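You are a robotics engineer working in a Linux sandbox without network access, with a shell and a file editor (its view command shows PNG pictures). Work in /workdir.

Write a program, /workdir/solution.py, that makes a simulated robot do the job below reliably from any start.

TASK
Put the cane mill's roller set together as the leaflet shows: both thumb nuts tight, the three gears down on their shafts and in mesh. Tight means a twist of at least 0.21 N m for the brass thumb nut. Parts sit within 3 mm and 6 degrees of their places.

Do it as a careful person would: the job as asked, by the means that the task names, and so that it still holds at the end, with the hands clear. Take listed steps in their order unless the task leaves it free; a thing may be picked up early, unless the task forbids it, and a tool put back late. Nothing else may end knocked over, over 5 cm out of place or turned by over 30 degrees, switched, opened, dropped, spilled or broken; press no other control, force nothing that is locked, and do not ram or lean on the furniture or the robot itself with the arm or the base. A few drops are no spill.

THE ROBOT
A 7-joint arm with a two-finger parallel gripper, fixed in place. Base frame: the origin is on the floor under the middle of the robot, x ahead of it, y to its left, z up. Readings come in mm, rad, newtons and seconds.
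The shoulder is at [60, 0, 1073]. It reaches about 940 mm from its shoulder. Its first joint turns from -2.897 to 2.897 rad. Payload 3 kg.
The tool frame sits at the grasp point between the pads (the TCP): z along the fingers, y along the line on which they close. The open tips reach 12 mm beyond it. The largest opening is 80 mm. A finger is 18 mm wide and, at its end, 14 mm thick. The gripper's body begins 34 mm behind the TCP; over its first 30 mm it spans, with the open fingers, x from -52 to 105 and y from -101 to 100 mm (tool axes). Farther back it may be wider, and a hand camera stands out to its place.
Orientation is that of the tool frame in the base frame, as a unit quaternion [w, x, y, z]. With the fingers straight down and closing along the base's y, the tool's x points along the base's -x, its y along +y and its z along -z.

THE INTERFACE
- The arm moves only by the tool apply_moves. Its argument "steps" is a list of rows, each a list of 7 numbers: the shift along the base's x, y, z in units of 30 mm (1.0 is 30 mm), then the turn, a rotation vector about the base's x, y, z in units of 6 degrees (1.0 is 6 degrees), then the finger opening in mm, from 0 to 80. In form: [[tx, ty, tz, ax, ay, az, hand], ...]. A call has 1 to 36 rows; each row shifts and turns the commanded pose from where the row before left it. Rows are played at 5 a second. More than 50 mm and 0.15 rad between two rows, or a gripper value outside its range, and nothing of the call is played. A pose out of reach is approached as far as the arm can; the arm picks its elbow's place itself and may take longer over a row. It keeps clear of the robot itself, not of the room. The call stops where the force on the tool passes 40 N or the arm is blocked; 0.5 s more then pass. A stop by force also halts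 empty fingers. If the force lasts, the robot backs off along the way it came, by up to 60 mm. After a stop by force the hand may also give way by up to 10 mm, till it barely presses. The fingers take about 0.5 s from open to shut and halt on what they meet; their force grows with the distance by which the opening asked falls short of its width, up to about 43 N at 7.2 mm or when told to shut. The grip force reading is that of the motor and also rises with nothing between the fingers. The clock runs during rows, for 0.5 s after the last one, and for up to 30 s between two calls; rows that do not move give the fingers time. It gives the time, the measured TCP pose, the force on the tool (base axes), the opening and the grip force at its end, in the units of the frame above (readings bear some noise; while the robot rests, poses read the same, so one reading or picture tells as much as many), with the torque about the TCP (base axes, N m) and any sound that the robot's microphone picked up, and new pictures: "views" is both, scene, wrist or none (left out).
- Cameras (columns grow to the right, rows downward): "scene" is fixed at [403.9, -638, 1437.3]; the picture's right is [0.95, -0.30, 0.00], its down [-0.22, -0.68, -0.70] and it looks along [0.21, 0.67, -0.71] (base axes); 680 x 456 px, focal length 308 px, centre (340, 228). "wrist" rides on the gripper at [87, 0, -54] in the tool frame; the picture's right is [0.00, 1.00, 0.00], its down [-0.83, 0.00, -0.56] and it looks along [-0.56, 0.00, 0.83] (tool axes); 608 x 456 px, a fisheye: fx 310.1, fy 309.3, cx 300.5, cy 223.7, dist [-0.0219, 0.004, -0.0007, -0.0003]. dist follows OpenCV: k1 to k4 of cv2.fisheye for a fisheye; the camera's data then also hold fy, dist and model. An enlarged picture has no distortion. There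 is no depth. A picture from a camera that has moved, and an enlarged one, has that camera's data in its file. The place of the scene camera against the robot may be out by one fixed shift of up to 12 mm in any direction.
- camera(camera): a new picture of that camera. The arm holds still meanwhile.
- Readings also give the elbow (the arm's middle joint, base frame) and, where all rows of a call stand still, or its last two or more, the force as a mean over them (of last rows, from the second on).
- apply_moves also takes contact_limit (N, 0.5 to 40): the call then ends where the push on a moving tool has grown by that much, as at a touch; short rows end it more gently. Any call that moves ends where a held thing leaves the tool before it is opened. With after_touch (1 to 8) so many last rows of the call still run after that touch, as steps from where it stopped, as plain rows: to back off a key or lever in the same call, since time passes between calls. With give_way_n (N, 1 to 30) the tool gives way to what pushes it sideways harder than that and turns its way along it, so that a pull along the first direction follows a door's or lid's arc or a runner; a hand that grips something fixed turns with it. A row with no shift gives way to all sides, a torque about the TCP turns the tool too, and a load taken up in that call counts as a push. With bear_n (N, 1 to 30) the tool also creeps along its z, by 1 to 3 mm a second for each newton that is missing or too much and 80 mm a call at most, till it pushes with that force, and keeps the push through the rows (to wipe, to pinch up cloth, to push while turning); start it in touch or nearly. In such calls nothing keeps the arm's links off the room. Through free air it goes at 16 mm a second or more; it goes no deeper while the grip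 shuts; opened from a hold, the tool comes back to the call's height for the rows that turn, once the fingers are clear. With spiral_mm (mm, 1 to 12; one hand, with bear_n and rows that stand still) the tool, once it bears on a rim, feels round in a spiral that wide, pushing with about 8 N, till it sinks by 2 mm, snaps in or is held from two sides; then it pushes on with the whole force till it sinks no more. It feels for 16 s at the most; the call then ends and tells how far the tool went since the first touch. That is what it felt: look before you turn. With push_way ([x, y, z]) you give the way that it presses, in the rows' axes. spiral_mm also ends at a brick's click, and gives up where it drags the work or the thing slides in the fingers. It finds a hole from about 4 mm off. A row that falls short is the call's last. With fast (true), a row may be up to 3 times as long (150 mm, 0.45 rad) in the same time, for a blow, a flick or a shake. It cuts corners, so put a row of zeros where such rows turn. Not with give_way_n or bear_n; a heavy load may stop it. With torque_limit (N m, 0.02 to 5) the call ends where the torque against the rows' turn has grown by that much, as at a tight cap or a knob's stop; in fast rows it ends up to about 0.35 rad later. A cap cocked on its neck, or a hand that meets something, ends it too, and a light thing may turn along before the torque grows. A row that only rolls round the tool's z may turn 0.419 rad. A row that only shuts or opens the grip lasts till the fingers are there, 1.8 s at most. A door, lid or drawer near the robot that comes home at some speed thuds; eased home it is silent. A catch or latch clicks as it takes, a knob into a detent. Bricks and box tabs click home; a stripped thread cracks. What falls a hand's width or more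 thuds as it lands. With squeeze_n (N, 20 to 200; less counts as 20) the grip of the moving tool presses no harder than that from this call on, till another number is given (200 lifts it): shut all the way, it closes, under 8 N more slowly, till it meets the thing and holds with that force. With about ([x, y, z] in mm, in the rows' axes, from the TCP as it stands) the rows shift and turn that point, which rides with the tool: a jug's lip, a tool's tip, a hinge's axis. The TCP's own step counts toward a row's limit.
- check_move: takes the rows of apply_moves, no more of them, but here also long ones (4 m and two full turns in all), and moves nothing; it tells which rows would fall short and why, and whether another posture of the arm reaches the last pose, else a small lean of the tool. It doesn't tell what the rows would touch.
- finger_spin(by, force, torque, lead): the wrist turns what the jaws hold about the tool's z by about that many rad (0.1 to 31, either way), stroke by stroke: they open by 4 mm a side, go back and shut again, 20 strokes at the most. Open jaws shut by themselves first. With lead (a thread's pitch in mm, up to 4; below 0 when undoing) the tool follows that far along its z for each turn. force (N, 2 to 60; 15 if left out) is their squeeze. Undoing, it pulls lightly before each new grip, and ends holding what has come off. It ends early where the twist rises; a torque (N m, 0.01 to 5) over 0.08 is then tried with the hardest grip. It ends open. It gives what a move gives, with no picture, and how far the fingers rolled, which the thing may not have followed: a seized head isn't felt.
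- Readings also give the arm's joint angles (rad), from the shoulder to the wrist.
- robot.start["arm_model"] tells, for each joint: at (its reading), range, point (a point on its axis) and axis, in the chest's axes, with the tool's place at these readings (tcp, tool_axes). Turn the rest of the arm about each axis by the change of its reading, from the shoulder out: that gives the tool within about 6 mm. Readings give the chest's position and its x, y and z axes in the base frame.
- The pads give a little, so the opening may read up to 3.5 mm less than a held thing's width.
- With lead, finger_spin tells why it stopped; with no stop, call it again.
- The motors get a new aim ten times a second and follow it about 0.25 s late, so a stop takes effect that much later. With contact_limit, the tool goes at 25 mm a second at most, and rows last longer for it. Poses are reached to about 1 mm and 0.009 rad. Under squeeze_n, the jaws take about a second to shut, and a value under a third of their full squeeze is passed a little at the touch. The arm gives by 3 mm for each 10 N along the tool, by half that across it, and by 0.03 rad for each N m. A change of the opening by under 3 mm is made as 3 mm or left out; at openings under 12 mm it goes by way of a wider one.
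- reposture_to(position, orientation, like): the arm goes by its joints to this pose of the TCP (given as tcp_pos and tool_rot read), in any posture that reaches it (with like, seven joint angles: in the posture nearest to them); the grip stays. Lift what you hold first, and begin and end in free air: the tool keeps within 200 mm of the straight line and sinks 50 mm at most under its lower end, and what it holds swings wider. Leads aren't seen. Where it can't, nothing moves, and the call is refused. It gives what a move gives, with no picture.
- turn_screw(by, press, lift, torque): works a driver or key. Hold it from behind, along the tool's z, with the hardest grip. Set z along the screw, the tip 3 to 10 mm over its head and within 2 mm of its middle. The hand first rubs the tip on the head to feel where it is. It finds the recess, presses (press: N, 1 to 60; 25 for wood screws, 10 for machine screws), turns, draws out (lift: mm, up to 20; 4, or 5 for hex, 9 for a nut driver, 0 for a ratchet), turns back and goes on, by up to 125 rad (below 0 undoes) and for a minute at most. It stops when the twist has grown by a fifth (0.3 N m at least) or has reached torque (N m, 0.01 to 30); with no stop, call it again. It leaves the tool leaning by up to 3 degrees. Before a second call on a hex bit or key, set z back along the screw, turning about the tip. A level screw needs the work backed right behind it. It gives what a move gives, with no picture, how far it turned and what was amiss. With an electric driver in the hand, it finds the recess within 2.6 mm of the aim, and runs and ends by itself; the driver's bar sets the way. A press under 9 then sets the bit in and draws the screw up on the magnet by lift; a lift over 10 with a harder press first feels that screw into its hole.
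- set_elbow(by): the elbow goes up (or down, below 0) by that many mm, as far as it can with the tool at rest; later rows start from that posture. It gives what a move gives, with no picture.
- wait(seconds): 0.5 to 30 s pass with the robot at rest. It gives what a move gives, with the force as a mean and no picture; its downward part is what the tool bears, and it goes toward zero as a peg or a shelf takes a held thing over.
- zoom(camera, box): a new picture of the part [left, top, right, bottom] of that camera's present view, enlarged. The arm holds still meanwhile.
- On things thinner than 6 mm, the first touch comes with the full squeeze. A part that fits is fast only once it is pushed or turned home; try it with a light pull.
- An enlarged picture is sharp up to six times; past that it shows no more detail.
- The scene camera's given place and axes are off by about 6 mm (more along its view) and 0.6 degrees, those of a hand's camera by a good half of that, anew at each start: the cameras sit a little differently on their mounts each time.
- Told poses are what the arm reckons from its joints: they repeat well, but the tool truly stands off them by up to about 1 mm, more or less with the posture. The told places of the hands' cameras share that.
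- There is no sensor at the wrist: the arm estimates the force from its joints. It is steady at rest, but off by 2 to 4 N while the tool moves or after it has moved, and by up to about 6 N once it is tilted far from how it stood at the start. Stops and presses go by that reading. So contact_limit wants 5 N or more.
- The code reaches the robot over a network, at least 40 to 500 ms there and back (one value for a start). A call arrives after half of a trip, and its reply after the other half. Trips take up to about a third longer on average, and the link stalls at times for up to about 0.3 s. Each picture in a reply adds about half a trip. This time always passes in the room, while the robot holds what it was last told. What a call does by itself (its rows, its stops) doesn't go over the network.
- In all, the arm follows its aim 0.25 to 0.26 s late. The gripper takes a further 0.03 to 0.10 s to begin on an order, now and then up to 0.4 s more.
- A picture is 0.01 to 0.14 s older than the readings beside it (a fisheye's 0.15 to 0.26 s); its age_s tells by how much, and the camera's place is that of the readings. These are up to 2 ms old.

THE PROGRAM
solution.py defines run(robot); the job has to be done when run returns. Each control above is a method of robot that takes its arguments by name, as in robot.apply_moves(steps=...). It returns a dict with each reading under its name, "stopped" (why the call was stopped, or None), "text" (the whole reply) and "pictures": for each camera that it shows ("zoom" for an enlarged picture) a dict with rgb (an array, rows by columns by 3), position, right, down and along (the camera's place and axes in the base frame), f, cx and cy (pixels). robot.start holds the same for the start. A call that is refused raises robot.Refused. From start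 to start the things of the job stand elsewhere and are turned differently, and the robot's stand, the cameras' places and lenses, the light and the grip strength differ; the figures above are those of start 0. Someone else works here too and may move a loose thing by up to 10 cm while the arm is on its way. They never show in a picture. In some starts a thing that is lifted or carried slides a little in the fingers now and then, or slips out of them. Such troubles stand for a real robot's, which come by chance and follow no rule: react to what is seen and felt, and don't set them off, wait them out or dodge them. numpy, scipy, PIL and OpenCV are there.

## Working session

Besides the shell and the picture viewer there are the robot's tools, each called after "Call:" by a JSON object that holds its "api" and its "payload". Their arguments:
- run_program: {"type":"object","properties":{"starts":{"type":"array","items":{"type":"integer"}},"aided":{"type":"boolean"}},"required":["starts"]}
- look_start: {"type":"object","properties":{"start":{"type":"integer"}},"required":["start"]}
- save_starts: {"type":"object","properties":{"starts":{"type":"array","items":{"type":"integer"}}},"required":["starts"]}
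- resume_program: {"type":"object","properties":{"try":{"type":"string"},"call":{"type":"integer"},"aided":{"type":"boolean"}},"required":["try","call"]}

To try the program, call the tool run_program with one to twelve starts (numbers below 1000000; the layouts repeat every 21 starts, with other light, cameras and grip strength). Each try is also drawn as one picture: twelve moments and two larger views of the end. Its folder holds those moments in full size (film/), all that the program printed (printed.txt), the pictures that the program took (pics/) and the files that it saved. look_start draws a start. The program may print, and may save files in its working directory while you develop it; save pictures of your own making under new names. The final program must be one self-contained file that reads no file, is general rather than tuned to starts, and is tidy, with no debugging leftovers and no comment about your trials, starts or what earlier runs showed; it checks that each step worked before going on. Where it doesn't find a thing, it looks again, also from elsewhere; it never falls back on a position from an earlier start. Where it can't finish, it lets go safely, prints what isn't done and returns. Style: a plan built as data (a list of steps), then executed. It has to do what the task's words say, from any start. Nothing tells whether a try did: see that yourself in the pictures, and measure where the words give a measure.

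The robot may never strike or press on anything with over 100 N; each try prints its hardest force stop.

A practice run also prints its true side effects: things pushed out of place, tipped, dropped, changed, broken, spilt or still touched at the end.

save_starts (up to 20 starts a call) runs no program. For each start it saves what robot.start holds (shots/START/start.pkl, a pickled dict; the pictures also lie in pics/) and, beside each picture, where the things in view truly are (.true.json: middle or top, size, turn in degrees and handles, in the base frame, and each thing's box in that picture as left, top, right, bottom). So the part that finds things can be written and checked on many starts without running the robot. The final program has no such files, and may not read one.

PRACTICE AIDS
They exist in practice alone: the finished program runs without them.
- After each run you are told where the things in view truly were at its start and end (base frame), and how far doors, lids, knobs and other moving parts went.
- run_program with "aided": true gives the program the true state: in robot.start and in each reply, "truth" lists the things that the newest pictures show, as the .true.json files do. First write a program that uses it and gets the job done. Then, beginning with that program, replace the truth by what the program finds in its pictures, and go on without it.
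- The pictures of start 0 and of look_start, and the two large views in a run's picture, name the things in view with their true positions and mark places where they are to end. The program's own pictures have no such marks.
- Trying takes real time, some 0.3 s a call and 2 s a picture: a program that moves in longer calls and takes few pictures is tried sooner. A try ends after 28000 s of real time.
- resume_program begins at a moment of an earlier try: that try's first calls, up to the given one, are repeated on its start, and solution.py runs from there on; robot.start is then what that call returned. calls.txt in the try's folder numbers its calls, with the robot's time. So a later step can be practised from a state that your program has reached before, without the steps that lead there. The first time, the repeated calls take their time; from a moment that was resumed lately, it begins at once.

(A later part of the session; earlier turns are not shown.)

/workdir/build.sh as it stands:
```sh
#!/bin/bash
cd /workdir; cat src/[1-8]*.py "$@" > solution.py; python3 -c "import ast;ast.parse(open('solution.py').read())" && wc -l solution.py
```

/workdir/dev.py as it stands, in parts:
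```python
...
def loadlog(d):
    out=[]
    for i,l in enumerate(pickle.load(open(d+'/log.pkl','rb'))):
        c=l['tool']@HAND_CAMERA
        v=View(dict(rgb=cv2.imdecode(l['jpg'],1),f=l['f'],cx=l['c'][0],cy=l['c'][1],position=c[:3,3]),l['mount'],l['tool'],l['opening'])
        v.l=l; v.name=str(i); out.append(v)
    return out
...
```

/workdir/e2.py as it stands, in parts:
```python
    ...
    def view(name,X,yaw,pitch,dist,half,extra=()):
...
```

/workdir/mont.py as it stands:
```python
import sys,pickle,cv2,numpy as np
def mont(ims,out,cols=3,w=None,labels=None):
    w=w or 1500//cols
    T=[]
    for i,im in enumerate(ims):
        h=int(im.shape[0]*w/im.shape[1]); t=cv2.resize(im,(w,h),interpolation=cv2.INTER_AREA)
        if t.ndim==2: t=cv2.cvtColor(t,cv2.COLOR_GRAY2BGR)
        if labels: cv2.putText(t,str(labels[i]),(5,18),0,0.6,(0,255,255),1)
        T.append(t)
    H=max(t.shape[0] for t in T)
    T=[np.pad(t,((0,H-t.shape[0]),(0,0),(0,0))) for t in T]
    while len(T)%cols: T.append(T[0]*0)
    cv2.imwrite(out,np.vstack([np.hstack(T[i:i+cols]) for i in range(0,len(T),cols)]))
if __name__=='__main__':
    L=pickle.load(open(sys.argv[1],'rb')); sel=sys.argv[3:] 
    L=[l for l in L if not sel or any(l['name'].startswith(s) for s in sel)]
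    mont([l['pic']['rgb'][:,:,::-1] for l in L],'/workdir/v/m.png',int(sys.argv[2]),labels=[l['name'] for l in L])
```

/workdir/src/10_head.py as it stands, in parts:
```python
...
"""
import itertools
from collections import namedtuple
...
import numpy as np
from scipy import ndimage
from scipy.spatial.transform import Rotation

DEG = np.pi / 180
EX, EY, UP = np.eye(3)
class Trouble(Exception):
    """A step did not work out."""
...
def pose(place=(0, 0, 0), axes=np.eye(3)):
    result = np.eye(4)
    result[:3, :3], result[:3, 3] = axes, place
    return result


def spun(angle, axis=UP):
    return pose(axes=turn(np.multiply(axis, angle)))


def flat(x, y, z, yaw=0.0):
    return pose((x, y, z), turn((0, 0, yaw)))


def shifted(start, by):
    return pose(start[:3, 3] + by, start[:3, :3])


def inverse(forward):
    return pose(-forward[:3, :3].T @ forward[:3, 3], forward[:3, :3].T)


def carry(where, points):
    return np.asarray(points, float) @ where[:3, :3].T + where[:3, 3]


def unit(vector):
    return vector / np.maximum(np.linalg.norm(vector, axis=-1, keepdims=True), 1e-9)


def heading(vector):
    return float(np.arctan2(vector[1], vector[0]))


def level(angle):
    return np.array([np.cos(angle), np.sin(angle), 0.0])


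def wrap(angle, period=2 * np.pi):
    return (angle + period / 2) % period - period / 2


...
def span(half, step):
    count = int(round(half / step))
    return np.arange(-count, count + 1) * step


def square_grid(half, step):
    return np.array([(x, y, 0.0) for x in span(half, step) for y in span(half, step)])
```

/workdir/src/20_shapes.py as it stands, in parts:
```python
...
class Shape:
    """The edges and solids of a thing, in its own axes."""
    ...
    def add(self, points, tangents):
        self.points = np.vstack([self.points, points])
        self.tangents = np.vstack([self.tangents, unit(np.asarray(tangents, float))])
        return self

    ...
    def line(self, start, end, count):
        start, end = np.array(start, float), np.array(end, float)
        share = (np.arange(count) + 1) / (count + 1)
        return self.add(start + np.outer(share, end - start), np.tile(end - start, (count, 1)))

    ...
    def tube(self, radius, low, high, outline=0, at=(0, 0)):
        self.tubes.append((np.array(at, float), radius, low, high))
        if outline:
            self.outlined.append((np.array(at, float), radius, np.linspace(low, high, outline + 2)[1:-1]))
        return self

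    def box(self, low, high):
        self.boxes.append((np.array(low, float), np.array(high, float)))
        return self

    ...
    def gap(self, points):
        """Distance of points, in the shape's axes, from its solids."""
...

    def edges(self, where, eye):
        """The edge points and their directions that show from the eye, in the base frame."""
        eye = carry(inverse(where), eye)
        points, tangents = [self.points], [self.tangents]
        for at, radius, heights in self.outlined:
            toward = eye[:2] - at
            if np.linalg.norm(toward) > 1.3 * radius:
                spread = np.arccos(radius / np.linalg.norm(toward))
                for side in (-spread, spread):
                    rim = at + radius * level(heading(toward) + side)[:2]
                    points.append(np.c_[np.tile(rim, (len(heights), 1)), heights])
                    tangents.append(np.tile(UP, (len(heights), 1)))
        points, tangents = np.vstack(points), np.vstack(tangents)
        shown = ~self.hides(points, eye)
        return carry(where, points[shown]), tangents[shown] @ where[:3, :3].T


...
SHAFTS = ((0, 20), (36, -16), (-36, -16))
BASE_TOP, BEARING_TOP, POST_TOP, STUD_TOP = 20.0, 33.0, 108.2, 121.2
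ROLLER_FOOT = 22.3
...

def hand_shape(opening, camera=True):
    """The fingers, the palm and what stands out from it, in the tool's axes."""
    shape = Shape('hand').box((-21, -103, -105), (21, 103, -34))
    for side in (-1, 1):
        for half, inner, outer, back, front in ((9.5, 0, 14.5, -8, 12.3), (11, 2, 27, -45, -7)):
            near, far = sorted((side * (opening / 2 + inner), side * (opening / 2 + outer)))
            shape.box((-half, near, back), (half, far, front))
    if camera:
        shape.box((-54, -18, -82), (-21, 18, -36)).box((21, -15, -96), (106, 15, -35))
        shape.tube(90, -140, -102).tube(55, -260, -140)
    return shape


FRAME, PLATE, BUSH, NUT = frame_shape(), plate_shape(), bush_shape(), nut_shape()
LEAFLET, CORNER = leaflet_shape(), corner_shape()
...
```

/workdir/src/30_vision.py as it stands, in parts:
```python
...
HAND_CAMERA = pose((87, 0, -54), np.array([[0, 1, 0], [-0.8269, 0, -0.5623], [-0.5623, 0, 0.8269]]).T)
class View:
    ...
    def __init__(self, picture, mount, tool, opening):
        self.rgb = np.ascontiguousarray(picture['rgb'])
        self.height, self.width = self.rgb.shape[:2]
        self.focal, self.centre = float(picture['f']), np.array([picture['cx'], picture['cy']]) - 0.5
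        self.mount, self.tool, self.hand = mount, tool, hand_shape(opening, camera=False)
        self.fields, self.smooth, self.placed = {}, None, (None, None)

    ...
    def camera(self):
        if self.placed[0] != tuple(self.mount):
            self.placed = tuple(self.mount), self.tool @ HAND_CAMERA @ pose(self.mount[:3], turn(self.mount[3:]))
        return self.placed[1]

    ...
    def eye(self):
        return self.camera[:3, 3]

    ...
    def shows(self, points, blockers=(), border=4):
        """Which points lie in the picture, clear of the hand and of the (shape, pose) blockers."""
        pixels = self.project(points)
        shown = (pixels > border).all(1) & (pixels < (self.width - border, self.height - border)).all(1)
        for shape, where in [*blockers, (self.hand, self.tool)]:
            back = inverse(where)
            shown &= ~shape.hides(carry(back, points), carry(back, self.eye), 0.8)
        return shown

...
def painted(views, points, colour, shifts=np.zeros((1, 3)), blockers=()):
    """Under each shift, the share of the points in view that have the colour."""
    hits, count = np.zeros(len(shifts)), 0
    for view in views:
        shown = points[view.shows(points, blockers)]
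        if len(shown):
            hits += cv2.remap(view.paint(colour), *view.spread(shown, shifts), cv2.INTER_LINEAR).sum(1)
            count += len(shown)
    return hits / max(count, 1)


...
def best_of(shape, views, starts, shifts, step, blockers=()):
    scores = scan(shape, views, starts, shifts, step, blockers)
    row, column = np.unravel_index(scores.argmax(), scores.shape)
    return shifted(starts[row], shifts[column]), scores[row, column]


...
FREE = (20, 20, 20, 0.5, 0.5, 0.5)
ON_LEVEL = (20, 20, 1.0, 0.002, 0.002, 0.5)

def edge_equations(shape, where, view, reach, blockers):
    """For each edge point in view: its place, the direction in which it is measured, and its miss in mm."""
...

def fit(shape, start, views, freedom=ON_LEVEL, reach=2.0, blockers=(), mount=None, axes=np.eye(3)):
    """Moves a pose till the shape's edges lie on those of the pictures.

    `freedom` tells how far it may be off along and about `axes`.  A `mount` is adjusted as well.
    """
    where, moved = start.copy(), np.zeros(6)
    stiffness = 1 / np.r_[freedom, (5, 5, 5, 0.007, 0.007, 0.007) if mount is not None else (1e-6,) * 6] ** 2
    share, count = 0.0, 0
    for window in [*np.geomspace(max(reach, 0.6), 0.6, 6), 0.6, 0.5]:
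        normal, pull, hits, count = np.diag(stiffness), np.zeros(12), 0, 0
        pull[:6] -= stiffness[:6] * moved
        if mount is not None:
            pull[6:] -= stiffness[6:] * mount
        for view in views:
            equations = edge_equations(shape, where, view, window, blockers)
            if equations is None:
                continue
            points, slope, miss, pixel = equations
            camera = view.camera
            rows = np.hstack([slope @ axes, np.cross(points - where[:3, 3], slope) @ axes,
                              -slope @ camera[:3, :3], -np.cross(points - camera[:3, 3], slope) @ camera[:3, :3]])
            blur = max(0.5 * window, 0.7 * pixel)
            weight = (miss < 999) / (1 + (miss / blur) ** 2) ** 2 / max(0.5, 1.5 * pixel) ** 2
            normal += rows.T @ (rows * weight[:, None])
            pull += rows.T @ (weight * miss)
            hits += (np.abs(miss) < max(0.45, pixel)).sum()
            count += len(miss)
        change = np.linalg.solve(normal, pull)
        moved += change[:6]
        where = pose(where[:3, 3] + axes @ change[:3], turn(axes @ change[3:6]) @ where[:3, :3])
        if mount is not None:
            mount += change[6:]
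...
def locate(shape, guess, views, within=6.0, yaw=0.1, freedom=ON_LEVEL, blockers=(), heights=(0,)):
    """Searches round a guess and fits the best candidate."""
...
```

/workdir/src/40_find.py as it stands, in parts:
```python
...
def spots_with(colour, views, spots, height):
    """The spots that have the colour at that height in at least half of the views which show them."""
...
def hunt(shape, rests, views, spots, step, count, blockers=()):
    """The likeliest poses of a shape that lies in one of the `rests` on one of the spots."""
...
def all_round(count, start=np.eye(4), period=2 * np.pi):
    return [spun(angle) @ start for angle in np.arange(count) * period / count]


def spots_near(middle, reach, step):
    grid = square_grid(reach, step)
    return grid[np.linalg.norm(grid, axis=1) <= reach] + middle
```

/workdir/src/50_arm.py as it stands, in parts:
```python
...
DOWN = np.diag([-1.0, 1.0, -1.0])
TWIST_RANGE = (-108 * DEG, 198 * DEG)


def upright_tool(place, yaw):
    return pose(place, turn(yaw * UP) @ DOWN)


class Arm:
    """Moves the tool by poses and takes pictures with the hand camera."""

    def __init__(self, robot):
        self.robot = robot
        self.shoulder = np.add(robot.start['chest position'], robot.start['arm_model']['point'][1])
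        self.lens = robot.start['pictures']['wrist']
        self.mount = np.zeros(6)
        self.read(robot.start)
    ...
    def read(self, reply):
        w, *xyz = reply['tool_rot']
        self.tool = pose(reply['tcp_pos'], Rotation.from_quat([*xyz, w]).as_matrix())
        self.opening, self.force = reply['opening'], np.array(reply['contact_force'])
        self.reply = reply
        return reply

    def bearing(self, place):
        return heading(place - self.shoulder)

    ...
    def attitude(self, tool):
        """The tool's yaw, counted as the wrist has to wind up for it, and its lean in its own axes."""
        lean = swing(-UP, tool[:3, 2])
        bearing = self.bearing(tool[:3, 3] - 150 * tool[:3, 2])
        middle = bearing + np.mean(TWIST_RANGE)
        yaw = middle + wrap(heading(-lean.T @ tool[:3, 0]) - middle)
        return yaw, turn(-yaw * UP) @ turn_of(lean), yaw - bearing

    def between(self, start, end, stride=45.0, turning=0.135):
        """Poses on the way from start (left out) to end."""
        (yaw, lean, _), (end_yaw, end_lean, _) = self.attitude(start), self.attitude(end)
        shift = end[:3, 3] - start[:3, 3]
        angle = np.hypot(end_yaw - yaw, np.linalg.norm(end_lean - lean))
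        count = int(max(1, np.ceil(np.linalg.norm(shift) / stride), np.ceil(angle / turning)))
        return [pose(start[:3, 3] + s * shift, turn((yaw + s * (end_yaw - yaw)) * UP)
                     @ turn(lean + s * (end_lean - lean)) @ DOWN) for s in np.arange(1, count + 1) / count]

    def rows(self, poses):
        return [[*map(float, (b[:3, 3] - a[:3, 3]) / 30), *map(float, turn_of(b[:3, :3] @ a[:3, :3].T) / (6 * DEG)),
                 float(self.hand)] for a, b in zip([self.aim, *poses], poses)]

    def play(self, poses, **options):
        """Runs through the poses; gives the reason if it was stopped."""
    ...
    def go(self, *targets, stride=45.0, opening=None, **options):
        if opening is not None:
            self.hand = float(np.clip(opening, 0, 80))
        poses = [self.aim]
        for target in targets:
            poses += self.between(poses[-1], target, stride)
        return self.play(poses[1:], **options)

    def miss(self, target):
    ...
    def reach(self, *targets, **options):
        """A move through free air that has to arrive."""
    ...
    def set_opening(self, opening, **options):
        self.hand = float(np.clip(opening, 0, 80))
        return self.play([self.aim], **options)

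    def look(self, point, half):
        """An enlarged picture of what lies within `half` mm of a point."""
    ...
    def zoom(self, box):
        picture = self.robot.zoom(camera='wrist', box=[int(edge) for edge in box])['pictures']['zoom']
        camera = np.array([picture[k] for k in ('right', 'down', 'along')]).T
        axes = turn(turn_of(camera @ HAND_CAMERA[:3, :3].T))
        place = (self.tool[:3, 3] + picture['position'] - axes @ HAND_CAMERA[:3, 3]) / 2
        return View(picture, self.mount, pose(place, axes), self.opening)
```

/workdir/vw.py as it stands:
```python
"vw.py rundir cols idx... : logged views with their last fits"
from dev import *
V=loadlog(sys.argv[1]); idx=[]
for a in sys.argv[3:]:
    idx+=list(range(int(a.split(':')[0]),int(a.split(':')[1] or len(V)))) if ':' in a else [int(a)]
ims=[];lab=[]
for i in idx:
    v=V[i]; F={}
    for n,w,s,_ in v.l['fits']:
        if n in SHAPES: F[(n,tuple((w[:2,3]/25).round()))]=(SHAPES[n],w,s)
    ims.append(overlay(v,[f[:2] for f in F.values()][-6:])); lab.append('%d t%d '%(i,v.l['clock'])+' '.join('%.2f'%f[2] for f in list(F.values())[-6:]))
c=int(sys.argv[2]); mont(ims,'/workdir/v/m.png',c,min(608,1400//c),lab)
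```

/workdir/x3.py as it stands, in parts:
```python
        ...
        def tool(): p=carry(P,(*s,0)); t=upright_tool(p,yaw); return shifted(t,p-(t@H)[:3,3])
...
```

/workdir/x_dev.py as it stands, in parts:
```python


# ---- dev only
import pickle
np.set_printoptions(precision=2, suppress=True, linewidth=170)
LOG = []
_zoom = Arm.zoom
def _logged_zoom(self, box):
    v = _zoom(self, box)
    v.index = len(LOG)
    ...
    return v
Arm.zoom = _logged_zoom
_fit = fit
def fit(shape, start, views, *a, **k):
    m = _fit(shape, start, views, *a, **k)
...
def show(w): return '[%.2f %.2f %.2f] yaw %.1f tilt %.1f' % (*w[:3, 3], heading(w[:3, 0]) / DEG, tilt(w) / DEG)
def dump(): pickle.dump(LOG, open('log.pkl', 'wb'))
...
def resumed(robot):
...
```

View /workdir/v/m.png

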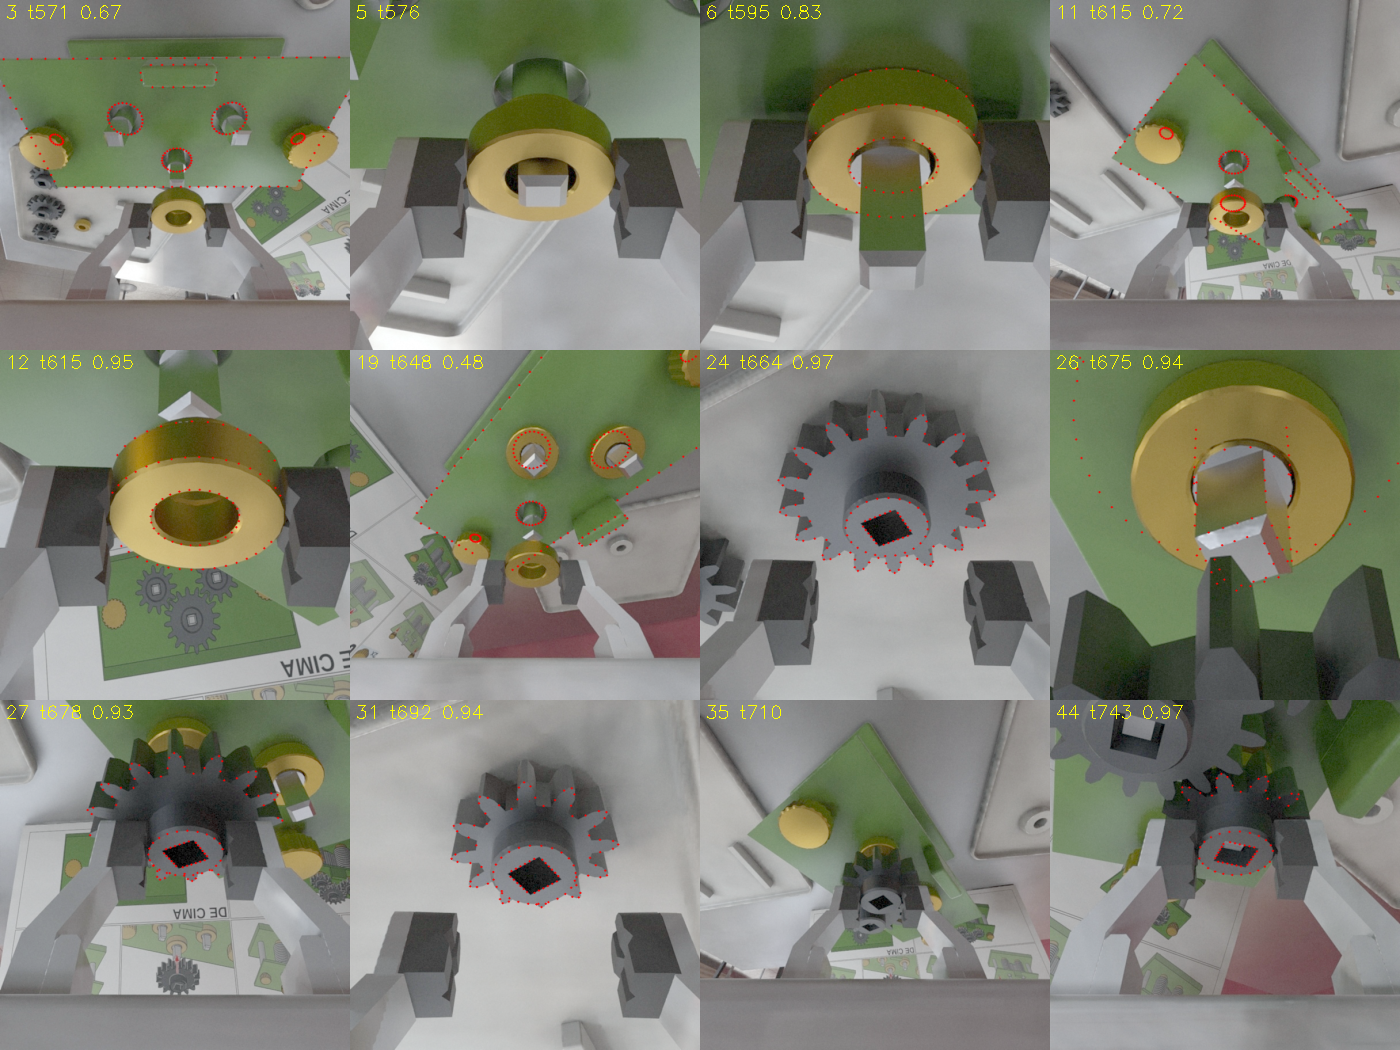

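```bash
cd /workdir
cat > x4.py <<'E'
def go(robot):
    resumed(robot); arm=Arm(robot); arm.mount[:]=[-3.78,.24,-1.03,.03*DEG,.25*DEG,-.4*DEG]; arm.hand=40
    p=np.array([433.8,375.2,854.5]); v=arm.look(p+UP*12,25); m=locate(NUT,flat(*p),[v],3); print(show(m.pose),m.share)
    arm.go(pose(m.pose[:3,3]+UP*18,arm.aim[:3,:3]),contact_limit=8)
    for t in (.25,.3,.35,.4,.5,.6,.8,1.0,1.4):
        r=arm.read(robot.finger_spin(by=1.5,torque=t,lead=1.25)); arm.aim=arm.tool
        print(t,r['stopped'],r.get('fingers rolled'),r.get('strokes'),r.get('sound'),r['moment'],r['clock'],[l for l in r['text'].split('\n') if not any(l.startswith(k) for k in('clock','tcp','tool','cont','mean','mom','open','finger','joint','elb','chest','str','truth','stopped'))])
E
./build.sh x_dev.py x4.py
```

```text
726 solution.py
```

Call:
{"api": "resume_program", "payload": {"try": "runs/014_start12", "call": 275}}

```text
start 12: the program ran to its end; ended at 860 s after 12 calls; force stops 0; side effects: none; picture: runs/015_start12/film.png
truly, at the start (base frame, mm): cane mill frame middle [468.0, 458.0, 800.0], turned -112.0 degrees; large mill roller middle [391.0, 277.0, 799.0], turned 126.0 degrees; brass bush middle [593.0, 248.0, 751.0], turned -176.0 degrees; large gear middle [575.0, 150.0, 755.0], turned -45.0 degrees; small mill roller middle [203.0, 708.0, 803.0], turned 111.0 degrees; brass bush middle [644.0, 183.0, 751.0], turned -60.0 degrees; small gear middle [513.0, 213.0, 755.0], turned -28.0 degrees; small mill roller middle [295.0, 758.0, 803.0], turned -138.0 degrees; brass bush middle [745.0, 164.0, 751.0], turned 169.0 degrees; small gear middle [637.0, 88.0, 755.0], turned -11.0 degrees; bearing plate middle [702.0, 338.0, 771.0], turned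 -61.0 degrees; brass thumb nut middle [279.0, 613.0, 753.0], turned 35.0 degrees; brass thumb nut middle [118.0, 773.0, 749.0], turned 152.0 degrees; gear tray middle [647.0, 223.0, 748.0], turned -45.0 degrees
truly, at the end (base frame, mm): cane mill frame middle [467.0, 459.0, 800.0], turned -111.0 degrees; large mill roller middle [484.0, 452.0, 822.0], turned -176.0 degrees; large gear middle [484.0, 452.0, 875.0], turned -1.0 degrees; small mill roller middle [438.0, 431.0, 822.0], turned 37.0 degrees; brass bush middle [438.0, 432.0, 856.0], turned -37.0 degrees; small gear middle [438.0, 431.0, 875.0], turned -49.0 degrees; small mill roller middle [465.0, 499.0, 822.0], turned -151.0 degrees; brass bush middle [465.0, 499.0, 856.0], turned -105.0 degrees; small gear middle [465.0, 499.0, 875.0], turned 37.0 degrees; bearing plate middle [464.0, 460.0, 863.0], turned -112.0 degrees; brass thumb nut middle [433.0, 376.0, 863.0], turned -71.0 degrees; brass thumb nut middle [499.0, 543.0, 863.0], turned -18.0 degrees; gear tray middle [647.0, 223.0, 748.0], turned -45.0 degrees; roller tray middle [238.0, 628.0, 748.0], turned -51.0 degrees; leaflet middle [660.0, 666.0, 873.0], turned -46.0 degrees
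[433.50 375.14 854.07] yaw 0.0 tilt 0.0 0.8717948717948718
0.25 None 1.501 3 None [0.09, 0.03, 0.02] 771.6 []
0.3 the arm has no room for the strokes 0.75 3 None [0.04, -0.13, -0.01] 804.3 []
0.35 the force on the tool changed by as much as was asked; the commanded pose is now the measured one 1.449 2 None [0.15, -0.03, 0.01] 843.6 []
0.4 the jaws are shut, and hold nothing 0.0 0 None [-0.06, -0.1, 0.06] 847.9 []
0.5 the jaws are shut, and hold nothing 0.0 0 None [-0.03, -0.11, 0.07] 850.3 []
0.6 the jaws are shut, and hold nothing 0.0 0 None [-0.04, -0.12, 0.07] 852.7 []
0.8 the jaws are shut, and hold nothing 0.0 0 None [-0.05, -0.11, 0.08] 855.1 []
1.0 the jaws are shut, and hold nothing 0.0 0 None [-0.04, -0.11, 0.07] 857.6 []
1.4 the jaws are shut, and hold nothing 0.0 0 None [-0.03, -0.12, 0.07] 860.0 []
```

```bash
cd /workdir && cat > x4.py <<'E'
def go(robot):
    resumed(robot); arm=Arm(robot); arm.mount[:]=[-3.78,.24,-1.03,.03*DEG,.25*DEG,-.4*DEG]; arm.hand=40
    p=np.array([498.7,542.9,854.5]); b=arm.bearing(p); arm.reach(upright_tool(p+UP*55,b+100*DEG)); v=arm.look(p+UP*12,25); m=locate(NUT,flat(*p),[v],3); print(show(m.pose),m.share)
    arm.go(pose(m.pose[:3,3]+UP*18,arm.aim[:3,:3]),contact_limit=8)
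    for t in (.2,.25,.3,.35,.4,.5,.6,.8,1.0):
        arm.set_opening(0,squeeze_n=200); y0=heading(arm.tool[:3,0]); m0=arm.reply['moment'][2]
        s=arm.play([arm.aim@spun(k*1.5*DEG) for k in range(1,15)],torque_limit=t); r=arm.reply
        print(t,(s or '')[:70],'turned %.1f'%(wrap(heading(arm.tool[:3,0])-y0)/DEG),m0,r['moment'],r.get('sound'),r['opening'],r['finger_force'],r['clock'])
        arm.set_opening(38); tr=[x for x in robot.zoom(camera='wrist',box=[200,200,400,400]).get('truth',[]) if 'nut' in x['name']]; print('     ',[(x['centre'],x['yaw']) for x in tr])
E
./build.sh x_dev.py x4.py
```

```text
728 solution.py
```

Call:
{"api": "resume_program", "payload": {"try": "runs/010_start12", "call": 147, "aided": true}}

```text
start 12: the program ran to its end; ended at 623 s after 41 calls; force stops 0; side effects: none; picture: runs/016_start12/film.png
truly, at the start (base frame, mm): cane mill frame middle [468.0, 458.0, 800.0], turned -112.0 degrees; large mill roller middle [391.0, 277.0, 799.0], turned 126.0 degrees; brass bush middle [593.0, 248.0, 751.0], turned -176.0 degrees; large gear middle [575.0, 150.0, 755.0], turned -45.0 degrees; small mill roller middle [203.0, 708.0, 803.0], turned 111.0 degrees; brass bush middle [644.0, 183.0, 751.0], turned -60.0 degrees; small gear middle [513.0, 213.0, 755.0], turned -28.0 degrees; small mill roller middle [295.0, 758.0, 803.0], turned -138.0 degrees; brass bush middle [745.0, 164.0, 751.0], turned 169.0 degrees; small gear middle [637.0, 88.0, 755.0], turned -11.0 degrees; bearing plate middle [702.0, 338.0, 771.0], turned -61.0 degrees; brass thumb nut middle [279.0, 613.0, 753.0], turned 35.0 degrees; brass thumb nut middle [118.0, 773.0, 749.0], turned 152.0 degrees; gear tray middle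 [647.0, 223.0, 748.0], turned -45.0 degrees
truly, at the end (base frame, mm): cane mill frame middle [467.0, 459.0, 800.0], turned -111.0 degrees; large mill roller middle [485.0, 451.0, 822.0], turned 159.0 degrees; brass bush middle [593.0, 248.0, 751.0], turned -176.0 degrees; large gear middle [575.0, 150.0, 755.0], turned -45.0 degrees; small mill roller middle [438.0, 431.0, 822.0], turned 69.0 degrees; brass bush middle [644.0, 183.0, 751.0], turned -60.0 degrees; small gear middle [513.0, 213.0, 755.0], turned -28.0 degrees; small mill roller middle [464.0, 498.0, 822.0], turned -112.0 degrees; brass bush middle [745.0, 164.0, 751.0], turned 169.0 degrees; small gear middle [637.0, 88.0, 755.0], turned -11.0 degrees; bearing plate middle [464.0, 460.0, 863.0], turned -111.0 degrees; brass thumb nut middle [434.0, 375.0, 863.0], turned -71.0 degrees; brass thumb nut middle [499.0, 543.0, 863.0], turned -19.0 degrees; leaflet middle [660.0, 666.0, 873.0], turned -46.0 degrees; roller tray middle [238.0, 628.0, 748.0], turned -51.0 degrees; gear tray middle [647.0, 223.0, 748.0], turned -45.0 degrees
[498.34 542.96 853.78] yaw -0.1 tilt 0.0 0.9358974358974359
0.2 stopped in row 4: the torque grew by the amount asked; the commanded p turned -3.9 -0.2 [0.25, -0.24, -0.26] None 28.8 23.2 567.9
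      [([434.0, 375.0, 863.0], -71.0), ([499.0, 543.0, 863.0], -18.0)]
0.25 stopped in row 3: the torque grew by the amount asked; the commanded p turned -0.8 -0.06 [-0.05, -0.01, -0.1] None 28.8 23.2 572.6
      [([434.0, 375.0, 863.0], -71.0), ([499.0, 543.0, 863.0], -18.0)]
0.3 stopped in row 3: the torque grew by the amount asked; the commanded p turned -0.8 -0.02 [-0.06, 0.03, -0.01] None 28.8 23.2 577.4
      [([434.0, 375.0, 863.0], -71.0), ([499.0, 543.0, 863.0], -18.0)]
0.35  turned -21.1 -0.01 [0.05, -0.13, -0.04] None 29.2 23.0 585.0
      [([434.0, 375.0, 863.0], -71.0), ([499.0, 543.0, 863.0], -18.0)]
0.4 stopped in row 8: the torque grew by the amount asked; the commanded p turned -9.1 -0.16 [0.1, -0.02, -0.21] None 28.8 23.0 590.7
      [([434.0, 375.0, 863.0], -71.0), ([499.0, 543.0, 863.0], -18.0)]
0.5  turned -20.9 -0.13 [0.06, 0.01, -0.08] None 29.4 22.8 599.0
      [([434.0, 375.0, 863.0], -71.0), ([499.0, 543.0, 863.0], -19.0)]
0.6  turned -20.5 -0.19 [0.06, 0.06, 0.21] None 29.4 23.2 606.7
      [([434.0, 375.0, 863.0], -71.0), ([499.0, 543.0, 863.0], -19.0)]
0.8  turned -20.4 0.06 [0.19, 0.11, 0.26] None 28.8 23.0 614.0
      [([434.0, 375.0, 863.0], -71.0), ([499.0, 543.0, 863.0], -19.0)]
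1.0  turned -21.3 0.0 [0.27, -0.03, -0.05] None 29.2 23.2 621.1
      [([434.0, 375.0, 863.0], -71.0), ([499.0, 543.0, 863.0], -19.0)]
```

```bash
cd /workdir
python3 - <<'E'
p='src/20_shapes.py'; s=open(p).read()
s=s.replace("BASE_TOP, BEARING_TOP, POST_TOP, STUD_TOP = 20.0, 33.0, 108.2, 121.2","BASE_TOP, BEARING_TOP, POST_TOP, STUD_TOP = 20.0, 33.0, 108.2, 121.2")
s=s.replace('''    def edges(self''','''    def skin(self, spacing):
        """Points all over the solids."""
        def steps(low, high):
            return np.linspace(low, high, int(np.ceil((high - low) / spacing)) + 1)
        clouds = []
        for low, high in self.boxes:
            grid = np.array(list(itertools.product(*map(steps, low, high))))
            clouds.append(grid[((grid == low) | (grid == high)).any(1)])
        for at, radius, low, high in self.tubes:
            rim = [radius * level(arc / radius) for arc in steps(0, 2 * np.pi * radius)]
            clouds += [np.add(rim, (*at, z)) for z in steps(low, high)]
        return np.vstack(clouds)

    def edges(self''')
a=s.index('def hand_shape'); b=s.index("FRAME, PLATE, BUSH, NUT =")
s=s[:a]+'''def finger_shape(opening):
    """Both fingers in the tool's axes, with the edges of their tips that face the camera."""
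    shape = Shape('fingers')
    for side in (-1, 1):
        inner, seam, outer = side * (opening / 2 + np.array([0, 9.3, 14]))
        shape.line((9, inner, 9.3), (9, outer, 9.3), 14).line((9, seam, -6), (9, seam, 9), 8)
        for half, near, far, back, front in ((9, 0, 14, -7, 12), (10.5, 2, 19, -18, -7), (10.5, 7, 27, -36, -18)):
            near, far = sorted((side * (opening / 2 + near), side * (opening / 2 + far)))
            shape.box((-half, near, back), (half, far, front))
    return shape


'''+s[b:]
s+='''PALM = Shape('palm').box((-21, -103, -105), (21, 103, -34))
HAND = Shape('hand').box((-23, -105, -105), (23, 105, -32)).box((-54, -19, -82), (-23, 19, -40))
HAND.box((23, -18, -96), (108, 18, -33)).tube(90, -140, -102).tube(60, -260, -140)
'''
open(p,'w').write(s)

p='src/30_vision.py'; s=open(p).read()
s=s.replace("self.mount, self.tool, self.hand = mount, tool, hand_shape(opening, camera=False)","self.mount, self.tool, self.fingers = mount, tool, finger_shape(opening)\n        self.hand = [(self.fingers, tool), (PALM, tool)]")
s=s.replace("[*blockers, (self.hand, self.tool)]","[*blockers, *self.hand]")
s=s.replace("carry(back, self.eye), 0.8)","carry(back, self.eye), 1.0)")
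s=s.replace('''def fit(shape, start, views, freedom=ON_LEVEL, reach=2.0, blockers=(), mount=None, axes=np.eye(3)):
    """Moves a pose till the shape's edges lie on those of the pictures.

    `freedom` tells how far it may be off along and about `axes`.  A `mount` is adjusted as well.
    """
    where, moved = start.copy(), np.zeros(6)
''','''def fit(shape, start, views, freedom=ON_LEVEL, reach=2.0, blockers=(), axes=np.eye(3), of_fingers=None):
    """Moves a pose till the shape's edges lie on those of the pictures.

    `freedom` tells how far it may be off along and about `axes`.  Given a view of
    the fingers, the camera's mount is adjusted as well.
    """
    where, moved = start.copy(), np.zeros(6)
    mount = of_fingers and of_fingers.mount
''')
s=s.replace('''        for view in views:
            equations = edge_equations(shape, where, view, window, blockers)
            if equations is None:
                continue
''','''        for view in [*views, of_fingers] if of_fingers else views:
            own = view is of_fingers
            equations = edge_equations(*((view.fingers, view.tool) if own else (shape, where)), view, window, blockers)
            if equations is None:
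                continue
''')
s=s.replace('''            blur = max(0.5 * window, 0.7 * pixel)
''','''            if own:
                rows[:, :6] = 0
            blur = max(0.5 * window, 0.7 * pixel)
''')
s=s.replace('''/ max(0.5, 1.5 * pixel) ** 2
''','''/ (0.15 if own else max(0.5, 1.5 * pixel)) ** 2
''')
open(p,'w').write(s)

p='src/50_arm.py'; s=open(p).read()
s=s.replace('''    def between(self''','''    def stretch(self, tool):
        """How far from the shoulder the wrist has to be for a pose."""
        along = tool[:3, 2]
        back = tool[:3, 3] - WRIST_BEHIND * along - self.shoulder
        return float(np.linalg.norm(back - WRIST_ASIDE * unit(back - (back @ along) * along)))

    def can_take(self, tool):
        return self.stretch(tool) <= ARM_LENGTH and TWIST_RANGE[0] <= self.attitude(tool)[2] <= TWIST_RANGE[1]

    def drawn_in(self, tool, distance=np.inf):
        """The pose moved toward the robot till it is in easy reach and within the distance."""
        while self.stretch(tool) > ARM_LENGTH - 6 or self.distance(tool[:3, 3]) > distance:
            tool = shifted(tool, -3 * level(self.bearing(tool[:3, 3])))
        return tool

    def station(self, bearing, distance, height):
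        return upright_tool((*(self.shoulder + distance * level(bearing))[:2], height), bearing)

    def between(self''')
s=s.replace('''TWIST_RANGE = (-108 * DEG, 198 * DEG)
''','''TWIST_RANGE = (-108 * DEG, 198 * DEG)
ARM_LENGTH, WRIST_BEHIND, WRIST_ASIDE = 714.0, 207.0, 88.0
''')
s=s.replace('''class Arm:''','''def viewpoint(point, distance, yaw, pitch=0.0):
    """The tool's pose that has a point in the middle of the camera's free view."""
    tool = upright_tool((0, 0, 0), yaw) @ spun(pitch, EY)
    return shifted(tool, point - carry(tool @ HAND_CAMERA, distance * unit(np.array([0, -0.12, 1]))))


class Arm:''')
open(p,'w').write(s)
E
cat > src/60_scene.py <<'E'


# ---------------------------------------------------------------- what stands on the table

SURVEY_BOX = (130, 0, 470, 340)
SURVEY_STEP = 20 * DEG
TABLE_DROPS = (330, 300, 360, 270, 390)


class Scene:
    """Everything that the hand camera has shown, and the free space between."""

    def __init__(self, arm):
        self.arm = arm
        self.level = self.frame = self.leaflet = self.corner = None
        self.wall = -np.inf
        self.trays, self.loose, self.fitted = [], [], []

    def find_frame(self):
        """Looks along the table from above till the frame shows; gives the views taken round it."""
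        arm, views = self.arm, {}
        first, height = arm.bearing(arm.tool[:3, 3]), arm.shoulder[2] + 40
        arm.reach(pose((*arm.tool[:2, 3], max(height, arm.tool[2, 3])), arm.tool[:3, :3]))

        def views_from(numbers):
            for number in numbers:
                if number not in views and abs(first + number * SURVEY_STEP) < 2.3:
                    arm.reach(arm.station(first + number * SURVEY_STEP, 420, height))
                    views[number] = arm.zoom(SURVEY_BOX)
            return [views[number] for number in numbers if number in views]

        for drop, middle in itertools.product(TABLE_DROPS, (0, -2, 2, -4, 4, -6, 6)):
            seen = views_from((middle - 1, middle, middle + 1))
            match = frame_in(seen, spots_near(arm.shoulder - drop * UP, 1000, 5))
            if match:
                self.frame, self.level = match.pose, match.pose[2, 3]
                middle = round((arm.bearing(match.pose[:3, 3]) - first) / SURVEY_STEP)
                return views_from(range(middle + 2, middle - 3, -1))
        raise Trouble('the frame was not found')

    def calibrate(self, views):
        """Finds how the camera sits on the hand, from the fingertips and from views all round the frame."""
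        arm, middle = self.arm, carry(self.frame, (0, 0, 50))
        bearing, near = arm.bearing(middle), []
        for twist, pitch, distance in ((0, -15, 330), (-85, 0, 270), (0, 20, 280), (85, 0, 270), (165, 0, 290)):
            tool = arm.drawn_in(viewpoint(middle, distance, bearing + twist * DEG, pitch * DEG))
            if self.room(tool, 40) > 25:
                self.travel(tool, opening=40)
                near.append(arm.look(middle, 120))
        of_fingers = arm.look(carry(arm.tool, (9, 0, 2)), 32)
        of_fingers.hand = []
        for reach in (8, 2, 1):
            match = fit(FRAME, self.frame, near + views, ANY_LEVEL, reach, of_fingers=of_fingers)
            self.frame, self.level = flat(*match.pose[:3, 3], heading(match.pose[:3, 0])), match.pose[2, 3]
        return match

    def find_surroundings(self, views):
        middle, ahead = self.frame[:3, 3], self.arm.bearing(self.frame[:3, 3])
        facing = [spun(ahead - np.pi / 2 + angle) for angle in span(40 * DEG, 2 * DEG)]
        for guess, score in hunt(LEAFLET, facing, views, spots_near(middle + 200 * level(ahead), 260, 8), 8, 1):
            if score > 0.4:
                self.leaflet = locate(LEAFLET, guess, views, 10, 0.04).pose
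        corners = [shifted(turned, middle) @ pose((-600, -250, 0)) for turned in facing]
        guess, score = best_of(CORNER, views, corners, square_grid(260, 10), 10)
        if score > 0.3:
            self.corner = locate(CORNER, guess, views, 15, 0.04).pose
            floor = [shifted(self.corner, -self.level * UP) @ pose((x, 0, 0)) for x in range(0, -300, -5)]
            strip = np.outer(np.linspace(-300, -100, 9), EY)
            red = [painted(views, carry(where, strip), 'red') > 0.5 for where in floor]
            self.wall = -5.0 * np.argmax(red) + 15

    def obstacles(self):
        around = [(LEAFLET, self.leaflet)] if self.leaflet is not None else []
        return around + self.trays + self.assembly() + [(part.shape, part.pose) for part in self.loose]

    def assembly(self):
        return [(FRAME, self.frame)] + [(shape, self.frame @ where) for shape, where in self.fitted]

    def clearance(self, points, skip=None):
        """The least distance of the points from the table, the wall and all known things."""
        gaps = [points[:, 2].min() - self.level]
        if self.corner is not None:
            gaps.append(carry(inverse(self.corner), points)[:, 0].min() - self.wall)
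        for shape, where in self.obstacles():
            near = points[np.linalg.norm(points - where[:3, 3], axis=1) < shape.size + 30]
            if len(near) and where is not skip:
                gaps.append(shape.gap(carry(inverse(where), near)).min())
        return min(gaps)

    def room(self, tool, opening, skip=None):
        """How much room the hand has in a pose.  The fingers may touch what stands at `skip`."""
        return min(self.clearance(carry(tool, finger_skin(round(opening))), skip),
                   self.clearance(carry(tool, HAND_SKIN)))

    def travel(self, target, opening=None, load=None):
        """Goes to a pose by the shortest way that clears everything; `load` are points that ride with the tool."""
        arm = self.arm
        body = np.vstack([HAND_SKIN[::3], finger_skin(80)[::3], finger_skin(20)[::3]] + ([] if load is None else [load]))
        raised = []
        for end in (arm.aim, target):
            lowest = carry(end, body)[:, 2].min()
            raised.append(arm.drawn_in(shifted(end, max(0, self.level + 175 - lowest) * UP)))
        ways = [[arm.aim, target], raised]
        ways += [[raised[0], arm.drawn_in(raised[0], limit), arm.drawn_in(raised[1], limit), raised[1]]
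                 for limit in (650, 560, 470)]

        def margin(way):
            poses = [way[0]] + [step for a, b in zip(way, way[1:]) for step in arm.between(a, b, 25, 0.2)]
            if max(map(arm.stretch, poses)) > max(ARM_LENGTH, arm.stretch(way[0]), arm.stretch(way[-1])):
                return -np.inf
            return min(self.clearance(carry(tool, body)) for tool in poses)

        margins = []
        for way in ways:
            margins.append(margin(way))
            if margins[-1] > 20:
                break
        way = ways[int(np.argmax(margins))]
        if way is ways[0] and margins[0] <= 20:
            way = ways[1 + int(np.argmax(margins[1:]))]
        arm.reach(*way, target, opening=opening)

    def far_views(self):
        arm, views = self.arm, []
        for number in range(-2, 3):
            tool = arm.station(arm.bearing(self.frame[:3, 3]) + number * 18 * DEG, 690, self.level + 320)
            if self.room(tool, 80) > 25:
                self.travel(tool, opening=80)
                views.append(arm.zoom(SURVEY_BOX))
        return views
E
cat >> src/40_find.py <<'E'


def frame_in(views, spots):
    guesses = hunt(FRAME, all_round(72), views, spots_with('green', views, spots, BASE_TOP), 5, 3)
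    matches = [locate(FRAME, guess @ turned, views, 25, 0.1, ANY_LEVEL, heights=(-12, 0, 12))
               for guess, _ in guesses for turned in (np.eye(4), spun(np.pi))]
    return max((match for match in matches if match.share > 0.62 and match.count > 150),
               key=lambda match: match.share, default=None)
E
python3 - <<'E'
p='/workdir/src/30_vision.py'; s=open(p).read()
s=s.replace("ON_LEVEL = (20, 20, 1.0, 0.002, 0.002, 0.5)","ANY_LEVEL = (20, 20, 20, 0.002, 0.002, 0.5)\nON_LEVEL = (20, 20, 1.0, 0.002, 0.002, 0.5)")
open(p,'w').write(s)
p='/workdir/src/20_shapes.py'; s=open(p).read()
s=s.replace('''    def skin(self''','''    @functools.cached_property
    def size(self):
        return float(np.linalg.norm(self.skin(20), axis=1).max())

    def skin(self''')
s+='''HAND_SKIN = HAND.skin(8)


@functools.cache
def finger_skin(opening):
    return finger_shape(opening).skin(4)
'''
open(p,'w').write(s)
p='/workdir/src/10_head.py'; s=open(p).read()
s=s.replace("import itertools","import functools\nimport itertools").replace("from scipy import ndimage\n","")
open(p,'w').write(s)
p='/workdir/src/50_arm.py'; s=open(p).read()
s=s.replace('''        for target in targets:
            poses += self.between(poses[-1], target, stride)
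        return self.play(poses[1:], **options)''','''        for target in targets:
            if not np.allclose(poses[-1], target, atol=1e-6):
                poses += self.between(poses[-1], target, stride)
        return self.play(poses[1:] or poses, **options)''')
open(p,'w').write(s)
E
cat > x5.py <<'E'
def go(robot):
    import time
    t0=time.process_time(); arm=Arm(robot); sc=Scene(arm); TR=[]; z=robot.zoom
    def zz(**k):
        r=z(**k); TR.extend(r.get('truth') or []); return r
    robot.zoom=zz
    V=sc.find_frame(); print('frame',show(sc.frame),len(LOG),'%.1f'%(time.process_time()-t0)); sc.find_surroundings(V)
    m=sc.calibrate(V); print('cal',show(sc.frame),round(m.share,2),arm.mount[:3],arm.mount[3:]/DEG,'wall',sc.wall,sc.leaflet is not None,sc.corner is not None,'%.1f'%(time.process_time()-t0))
    V2=sc.far_views()
    pickle.dump(dict(truth=TR,inner=[v.index for v in V],outer=[v.index for v in V2],mount=arm.mount,frame=sc.frame,leaflet=sc.leaflet,corner=sc.corner,wall=sc.wall,shoulder=arm.shoulder),open('survey.pkl','wb'))
E
./build.sh x_dev.py x5.py; python3 -c "
from dev import *
print(len(HAND_SKIN),len(finger_skin(40)),FRAME.size,LEAFLET.size)"; python3 -V
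```

```text
925 solution.py
2720 864 152.62568591164464 391.0
Python 3.13.15
```

Call:
{"api": "run_program", "payload": {"starts": [0,17], "aided": true}}

```text
start 0: the program ran to its end; ended at 60 s after 38 calls; force stops 0; side effects: none; picture: runs/017_start0/film.png
truly, at the start (base frame, mm): cane mill frame middle [690.0, -3.0, 800.0], turned -175.0 degrees; large mill roller middle [611.0, 259.0, 803.0], turned -151.0 degrees; brass bush middle [629.0, -222.0, 751.0], turned 4.0 degrees; large gear middle [563.0, -312.0, 755.0], turned -86.0 degrees; small mill roller middle [821.0, 493.0, 766.0], turned 170.0 degrees; brass bush middle [635.0, -307.0, 751.0], turned 4.0 degrees; small gear middle [557.0, -225.0, 755.0], turned -69.0 degrees; small mill roller middle [694.0, 434.0, 803.0], turned -177.0 degrees; brass bush middle [642.0, -391.0, 751.0], turned 4.0 degrees; small gear middle [570.0, -400.0, 755.0], turned -52.0 degrees; bearing plate middle [721.0, -305.0, 771.0], turned 105.0 degrees; brass thumb nut middle [742.0, 324.0, 753.0], turned 76.0 degrees; brass thumb nut middle [697.0, 376.0, 753.0], turned -29.0 degrees; roller tray middle [708.0, 323.0, 748.0], turned -92.0 degrees
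truly, at the end (base frame, mm): cane mill frame middle [690.0, -3.0, 800.0], turned -175.0 degrees; large mill roller middle [611.0, 259.0, 803.0], turned -151.0 degrees; brass bush middle [629.0, -222.0, 751.0], turned 4.0 degrees; large gear middle [563.0, -312.0, 755.0], turned -86.0 degrees; small mill roller middle [821.0, 493.0, 766.0], turned 170.0 degrees; brass bush middle [635.0, -307.0, 751.0], turned 4.0 degrees; small gear middle [557.0, -225.0, 755.0], turned -69.0 degrees; small mill roller middle [694.0, 434.0, 803.0], turned -177.0 degrees; brass bush middle [642.0, -391.0, 751.0], turned 4.0 degrees; small gear middle [570.0, -400.0, 755.0], turned -52.0 degrees; bearing plate middle [721.0, -305.0, 771.0], turned 105.0 degrees; brass thumb nut middle [742.0, 324.0, 753.0], turned 76.0 degrees; brass thumb nut middle [697.0, 376.0, 753.0], turned -29.0 degrees; roller tray middle [708.0, 323.0, 748.0], turned -92.0 degrees
frame [691.54 0.35 740.24] yaw -174.6 tilt 0.0 6 2.3
cal [689.93 -1.83 740.55] yaw -174.7 tilt 0.0 0.88 [-1.99  0.41  0.35] [0.35 0.01 0.09] wall -140.0 True True 4.9

start 17: the program crashed; ended at 48 s after 20 calls; force stops 0; side effects: none; picture: runs/017_start17/film.png
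truly, at the start (base frame, mm): cane mill frame middle [774.0, 62.0, 800.0], turned -162.0 degrees; large mill roller middle [559.0, 129.0, 799.0], turned 77.0 degrees; brass bush middle [724.0, -160.0, 751.0], turned 158.0 degrees; large gear middle [610.0, -262.0, 755.0], turned -97.0 degrees; small mill roller middle [667.0, 576.0, 761.0], turned 8.0 degrees; brass bush middle [682.0, -271.0, 751.0], turned -7.0 degrees; small gear middle [621.0, -174.0, 755.0], turned -80.0 degrees; small mill roller middle [784.0, 477.0, 803.0], turned -110.0 degrees; brass bush middle [671.0, -355.0, 751.0], turned -7.0 degrees; small gear middle [600.0, -349.0, 755.0], turned -63.0 degrees; bearing plate middle [810.0, -336.0, 770.0], turned 138.0 degrees; brass thumb nut middle [582.0, 387.0, 753.0], turned -93.0 degrees; brass thumb nut middle [693.0, 399.0, 753.0], turned 104.0 degrees; gear tray middle [711.0, -274.0, 748.0], turned -97.0 degrees
truly, at the end (base frame, mm): cane mill frame middle [774.0, 62.0, 800.0], turned -162.0 degrees; large mill roller middle [559.0, 129.0, 799.0], turned 77.0 degrees; brass bush middle [724.0, -160.0, 751.0], turned 158.0 degrees; large gear middle [610.0, -262.0, 755.0], turned -97.0 degrees; small mill roller middle [667.0, 576.0, 761.0], turned 8.0 degrees; brass bush middle [682.0, -271.0, 751.0], turned -7.0 degrees; small gear middle [621.0, -174.0, 755.0], turned -80.0 degrees; small mill roller middle [784.0, 477.0, 803.0], turned -110.0 degrees; brass bush middle [671.0, -355.0, 751.0], turned -7.0 degrees; small gear middle [600.0, -349.0, 755.0], turned -63.0 degrees; bearing plate middle [810.0, -336.0, 770.0], turned 138.0 degrees; brass thumb nut middle [582.0, 387.0, 753.0], turned -93.0 degrees; brass thumb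 nut middle [693.0, 399.0, 753.0], turned 104.0 degrees
Traceback (most recent call last):
  File "solution.py", line 911, in run
    try: go(robot)
         ~~^^^^^^^
  File "solution.py", line 922, in go
    V=sc.find_frame(); print('frame',show(sc.frame),len(LOG),'%.1f'%(time.process_time()-t0)); sc.find_surroundings(V)
  File "solution.py", line 791, in find_frame
    seen = views_from((middle - 1, middle, middle + 1))
  File "solution.py", line 786, in views_from
    arm.reach(arm.station(first + number * SURVEY_STEP, 420, height))
    ~~~~~~~~~^^^^^^^^^^^^^^^^^^^^^^^^^^^^^^^^^^^^^^^^^^^^^^^^^^^^^^^^
  File "solution.py", line 737, in reach
    raise Trouble('the arm fell short of a pose')
<run_path>.Trouble: the arm fell short of a pose
```

```bash
cd /workdir && python3 -c "
from dev import *
V=loadlog('runs/017_start17')
for v in V[:3]: print([(f[0],show(f[1]),round(f[2],2)) for f in v.l['fits']][:3])
V=loadlog('runs/017_start0'); print(len(V))
"; python3 vw.py runs/017_start0 4 0 1 2 3 6:12 12:17
```

```text
[]
[]
[('frame', '[779.51 59.10 741.58] yaw -162.3 tilt 0.0', np.float64(0.5)), ('frame', '[756.94 43.12 730.99] yaw 18.5 tilt 0.0', np.float64(0.26))]
17
```

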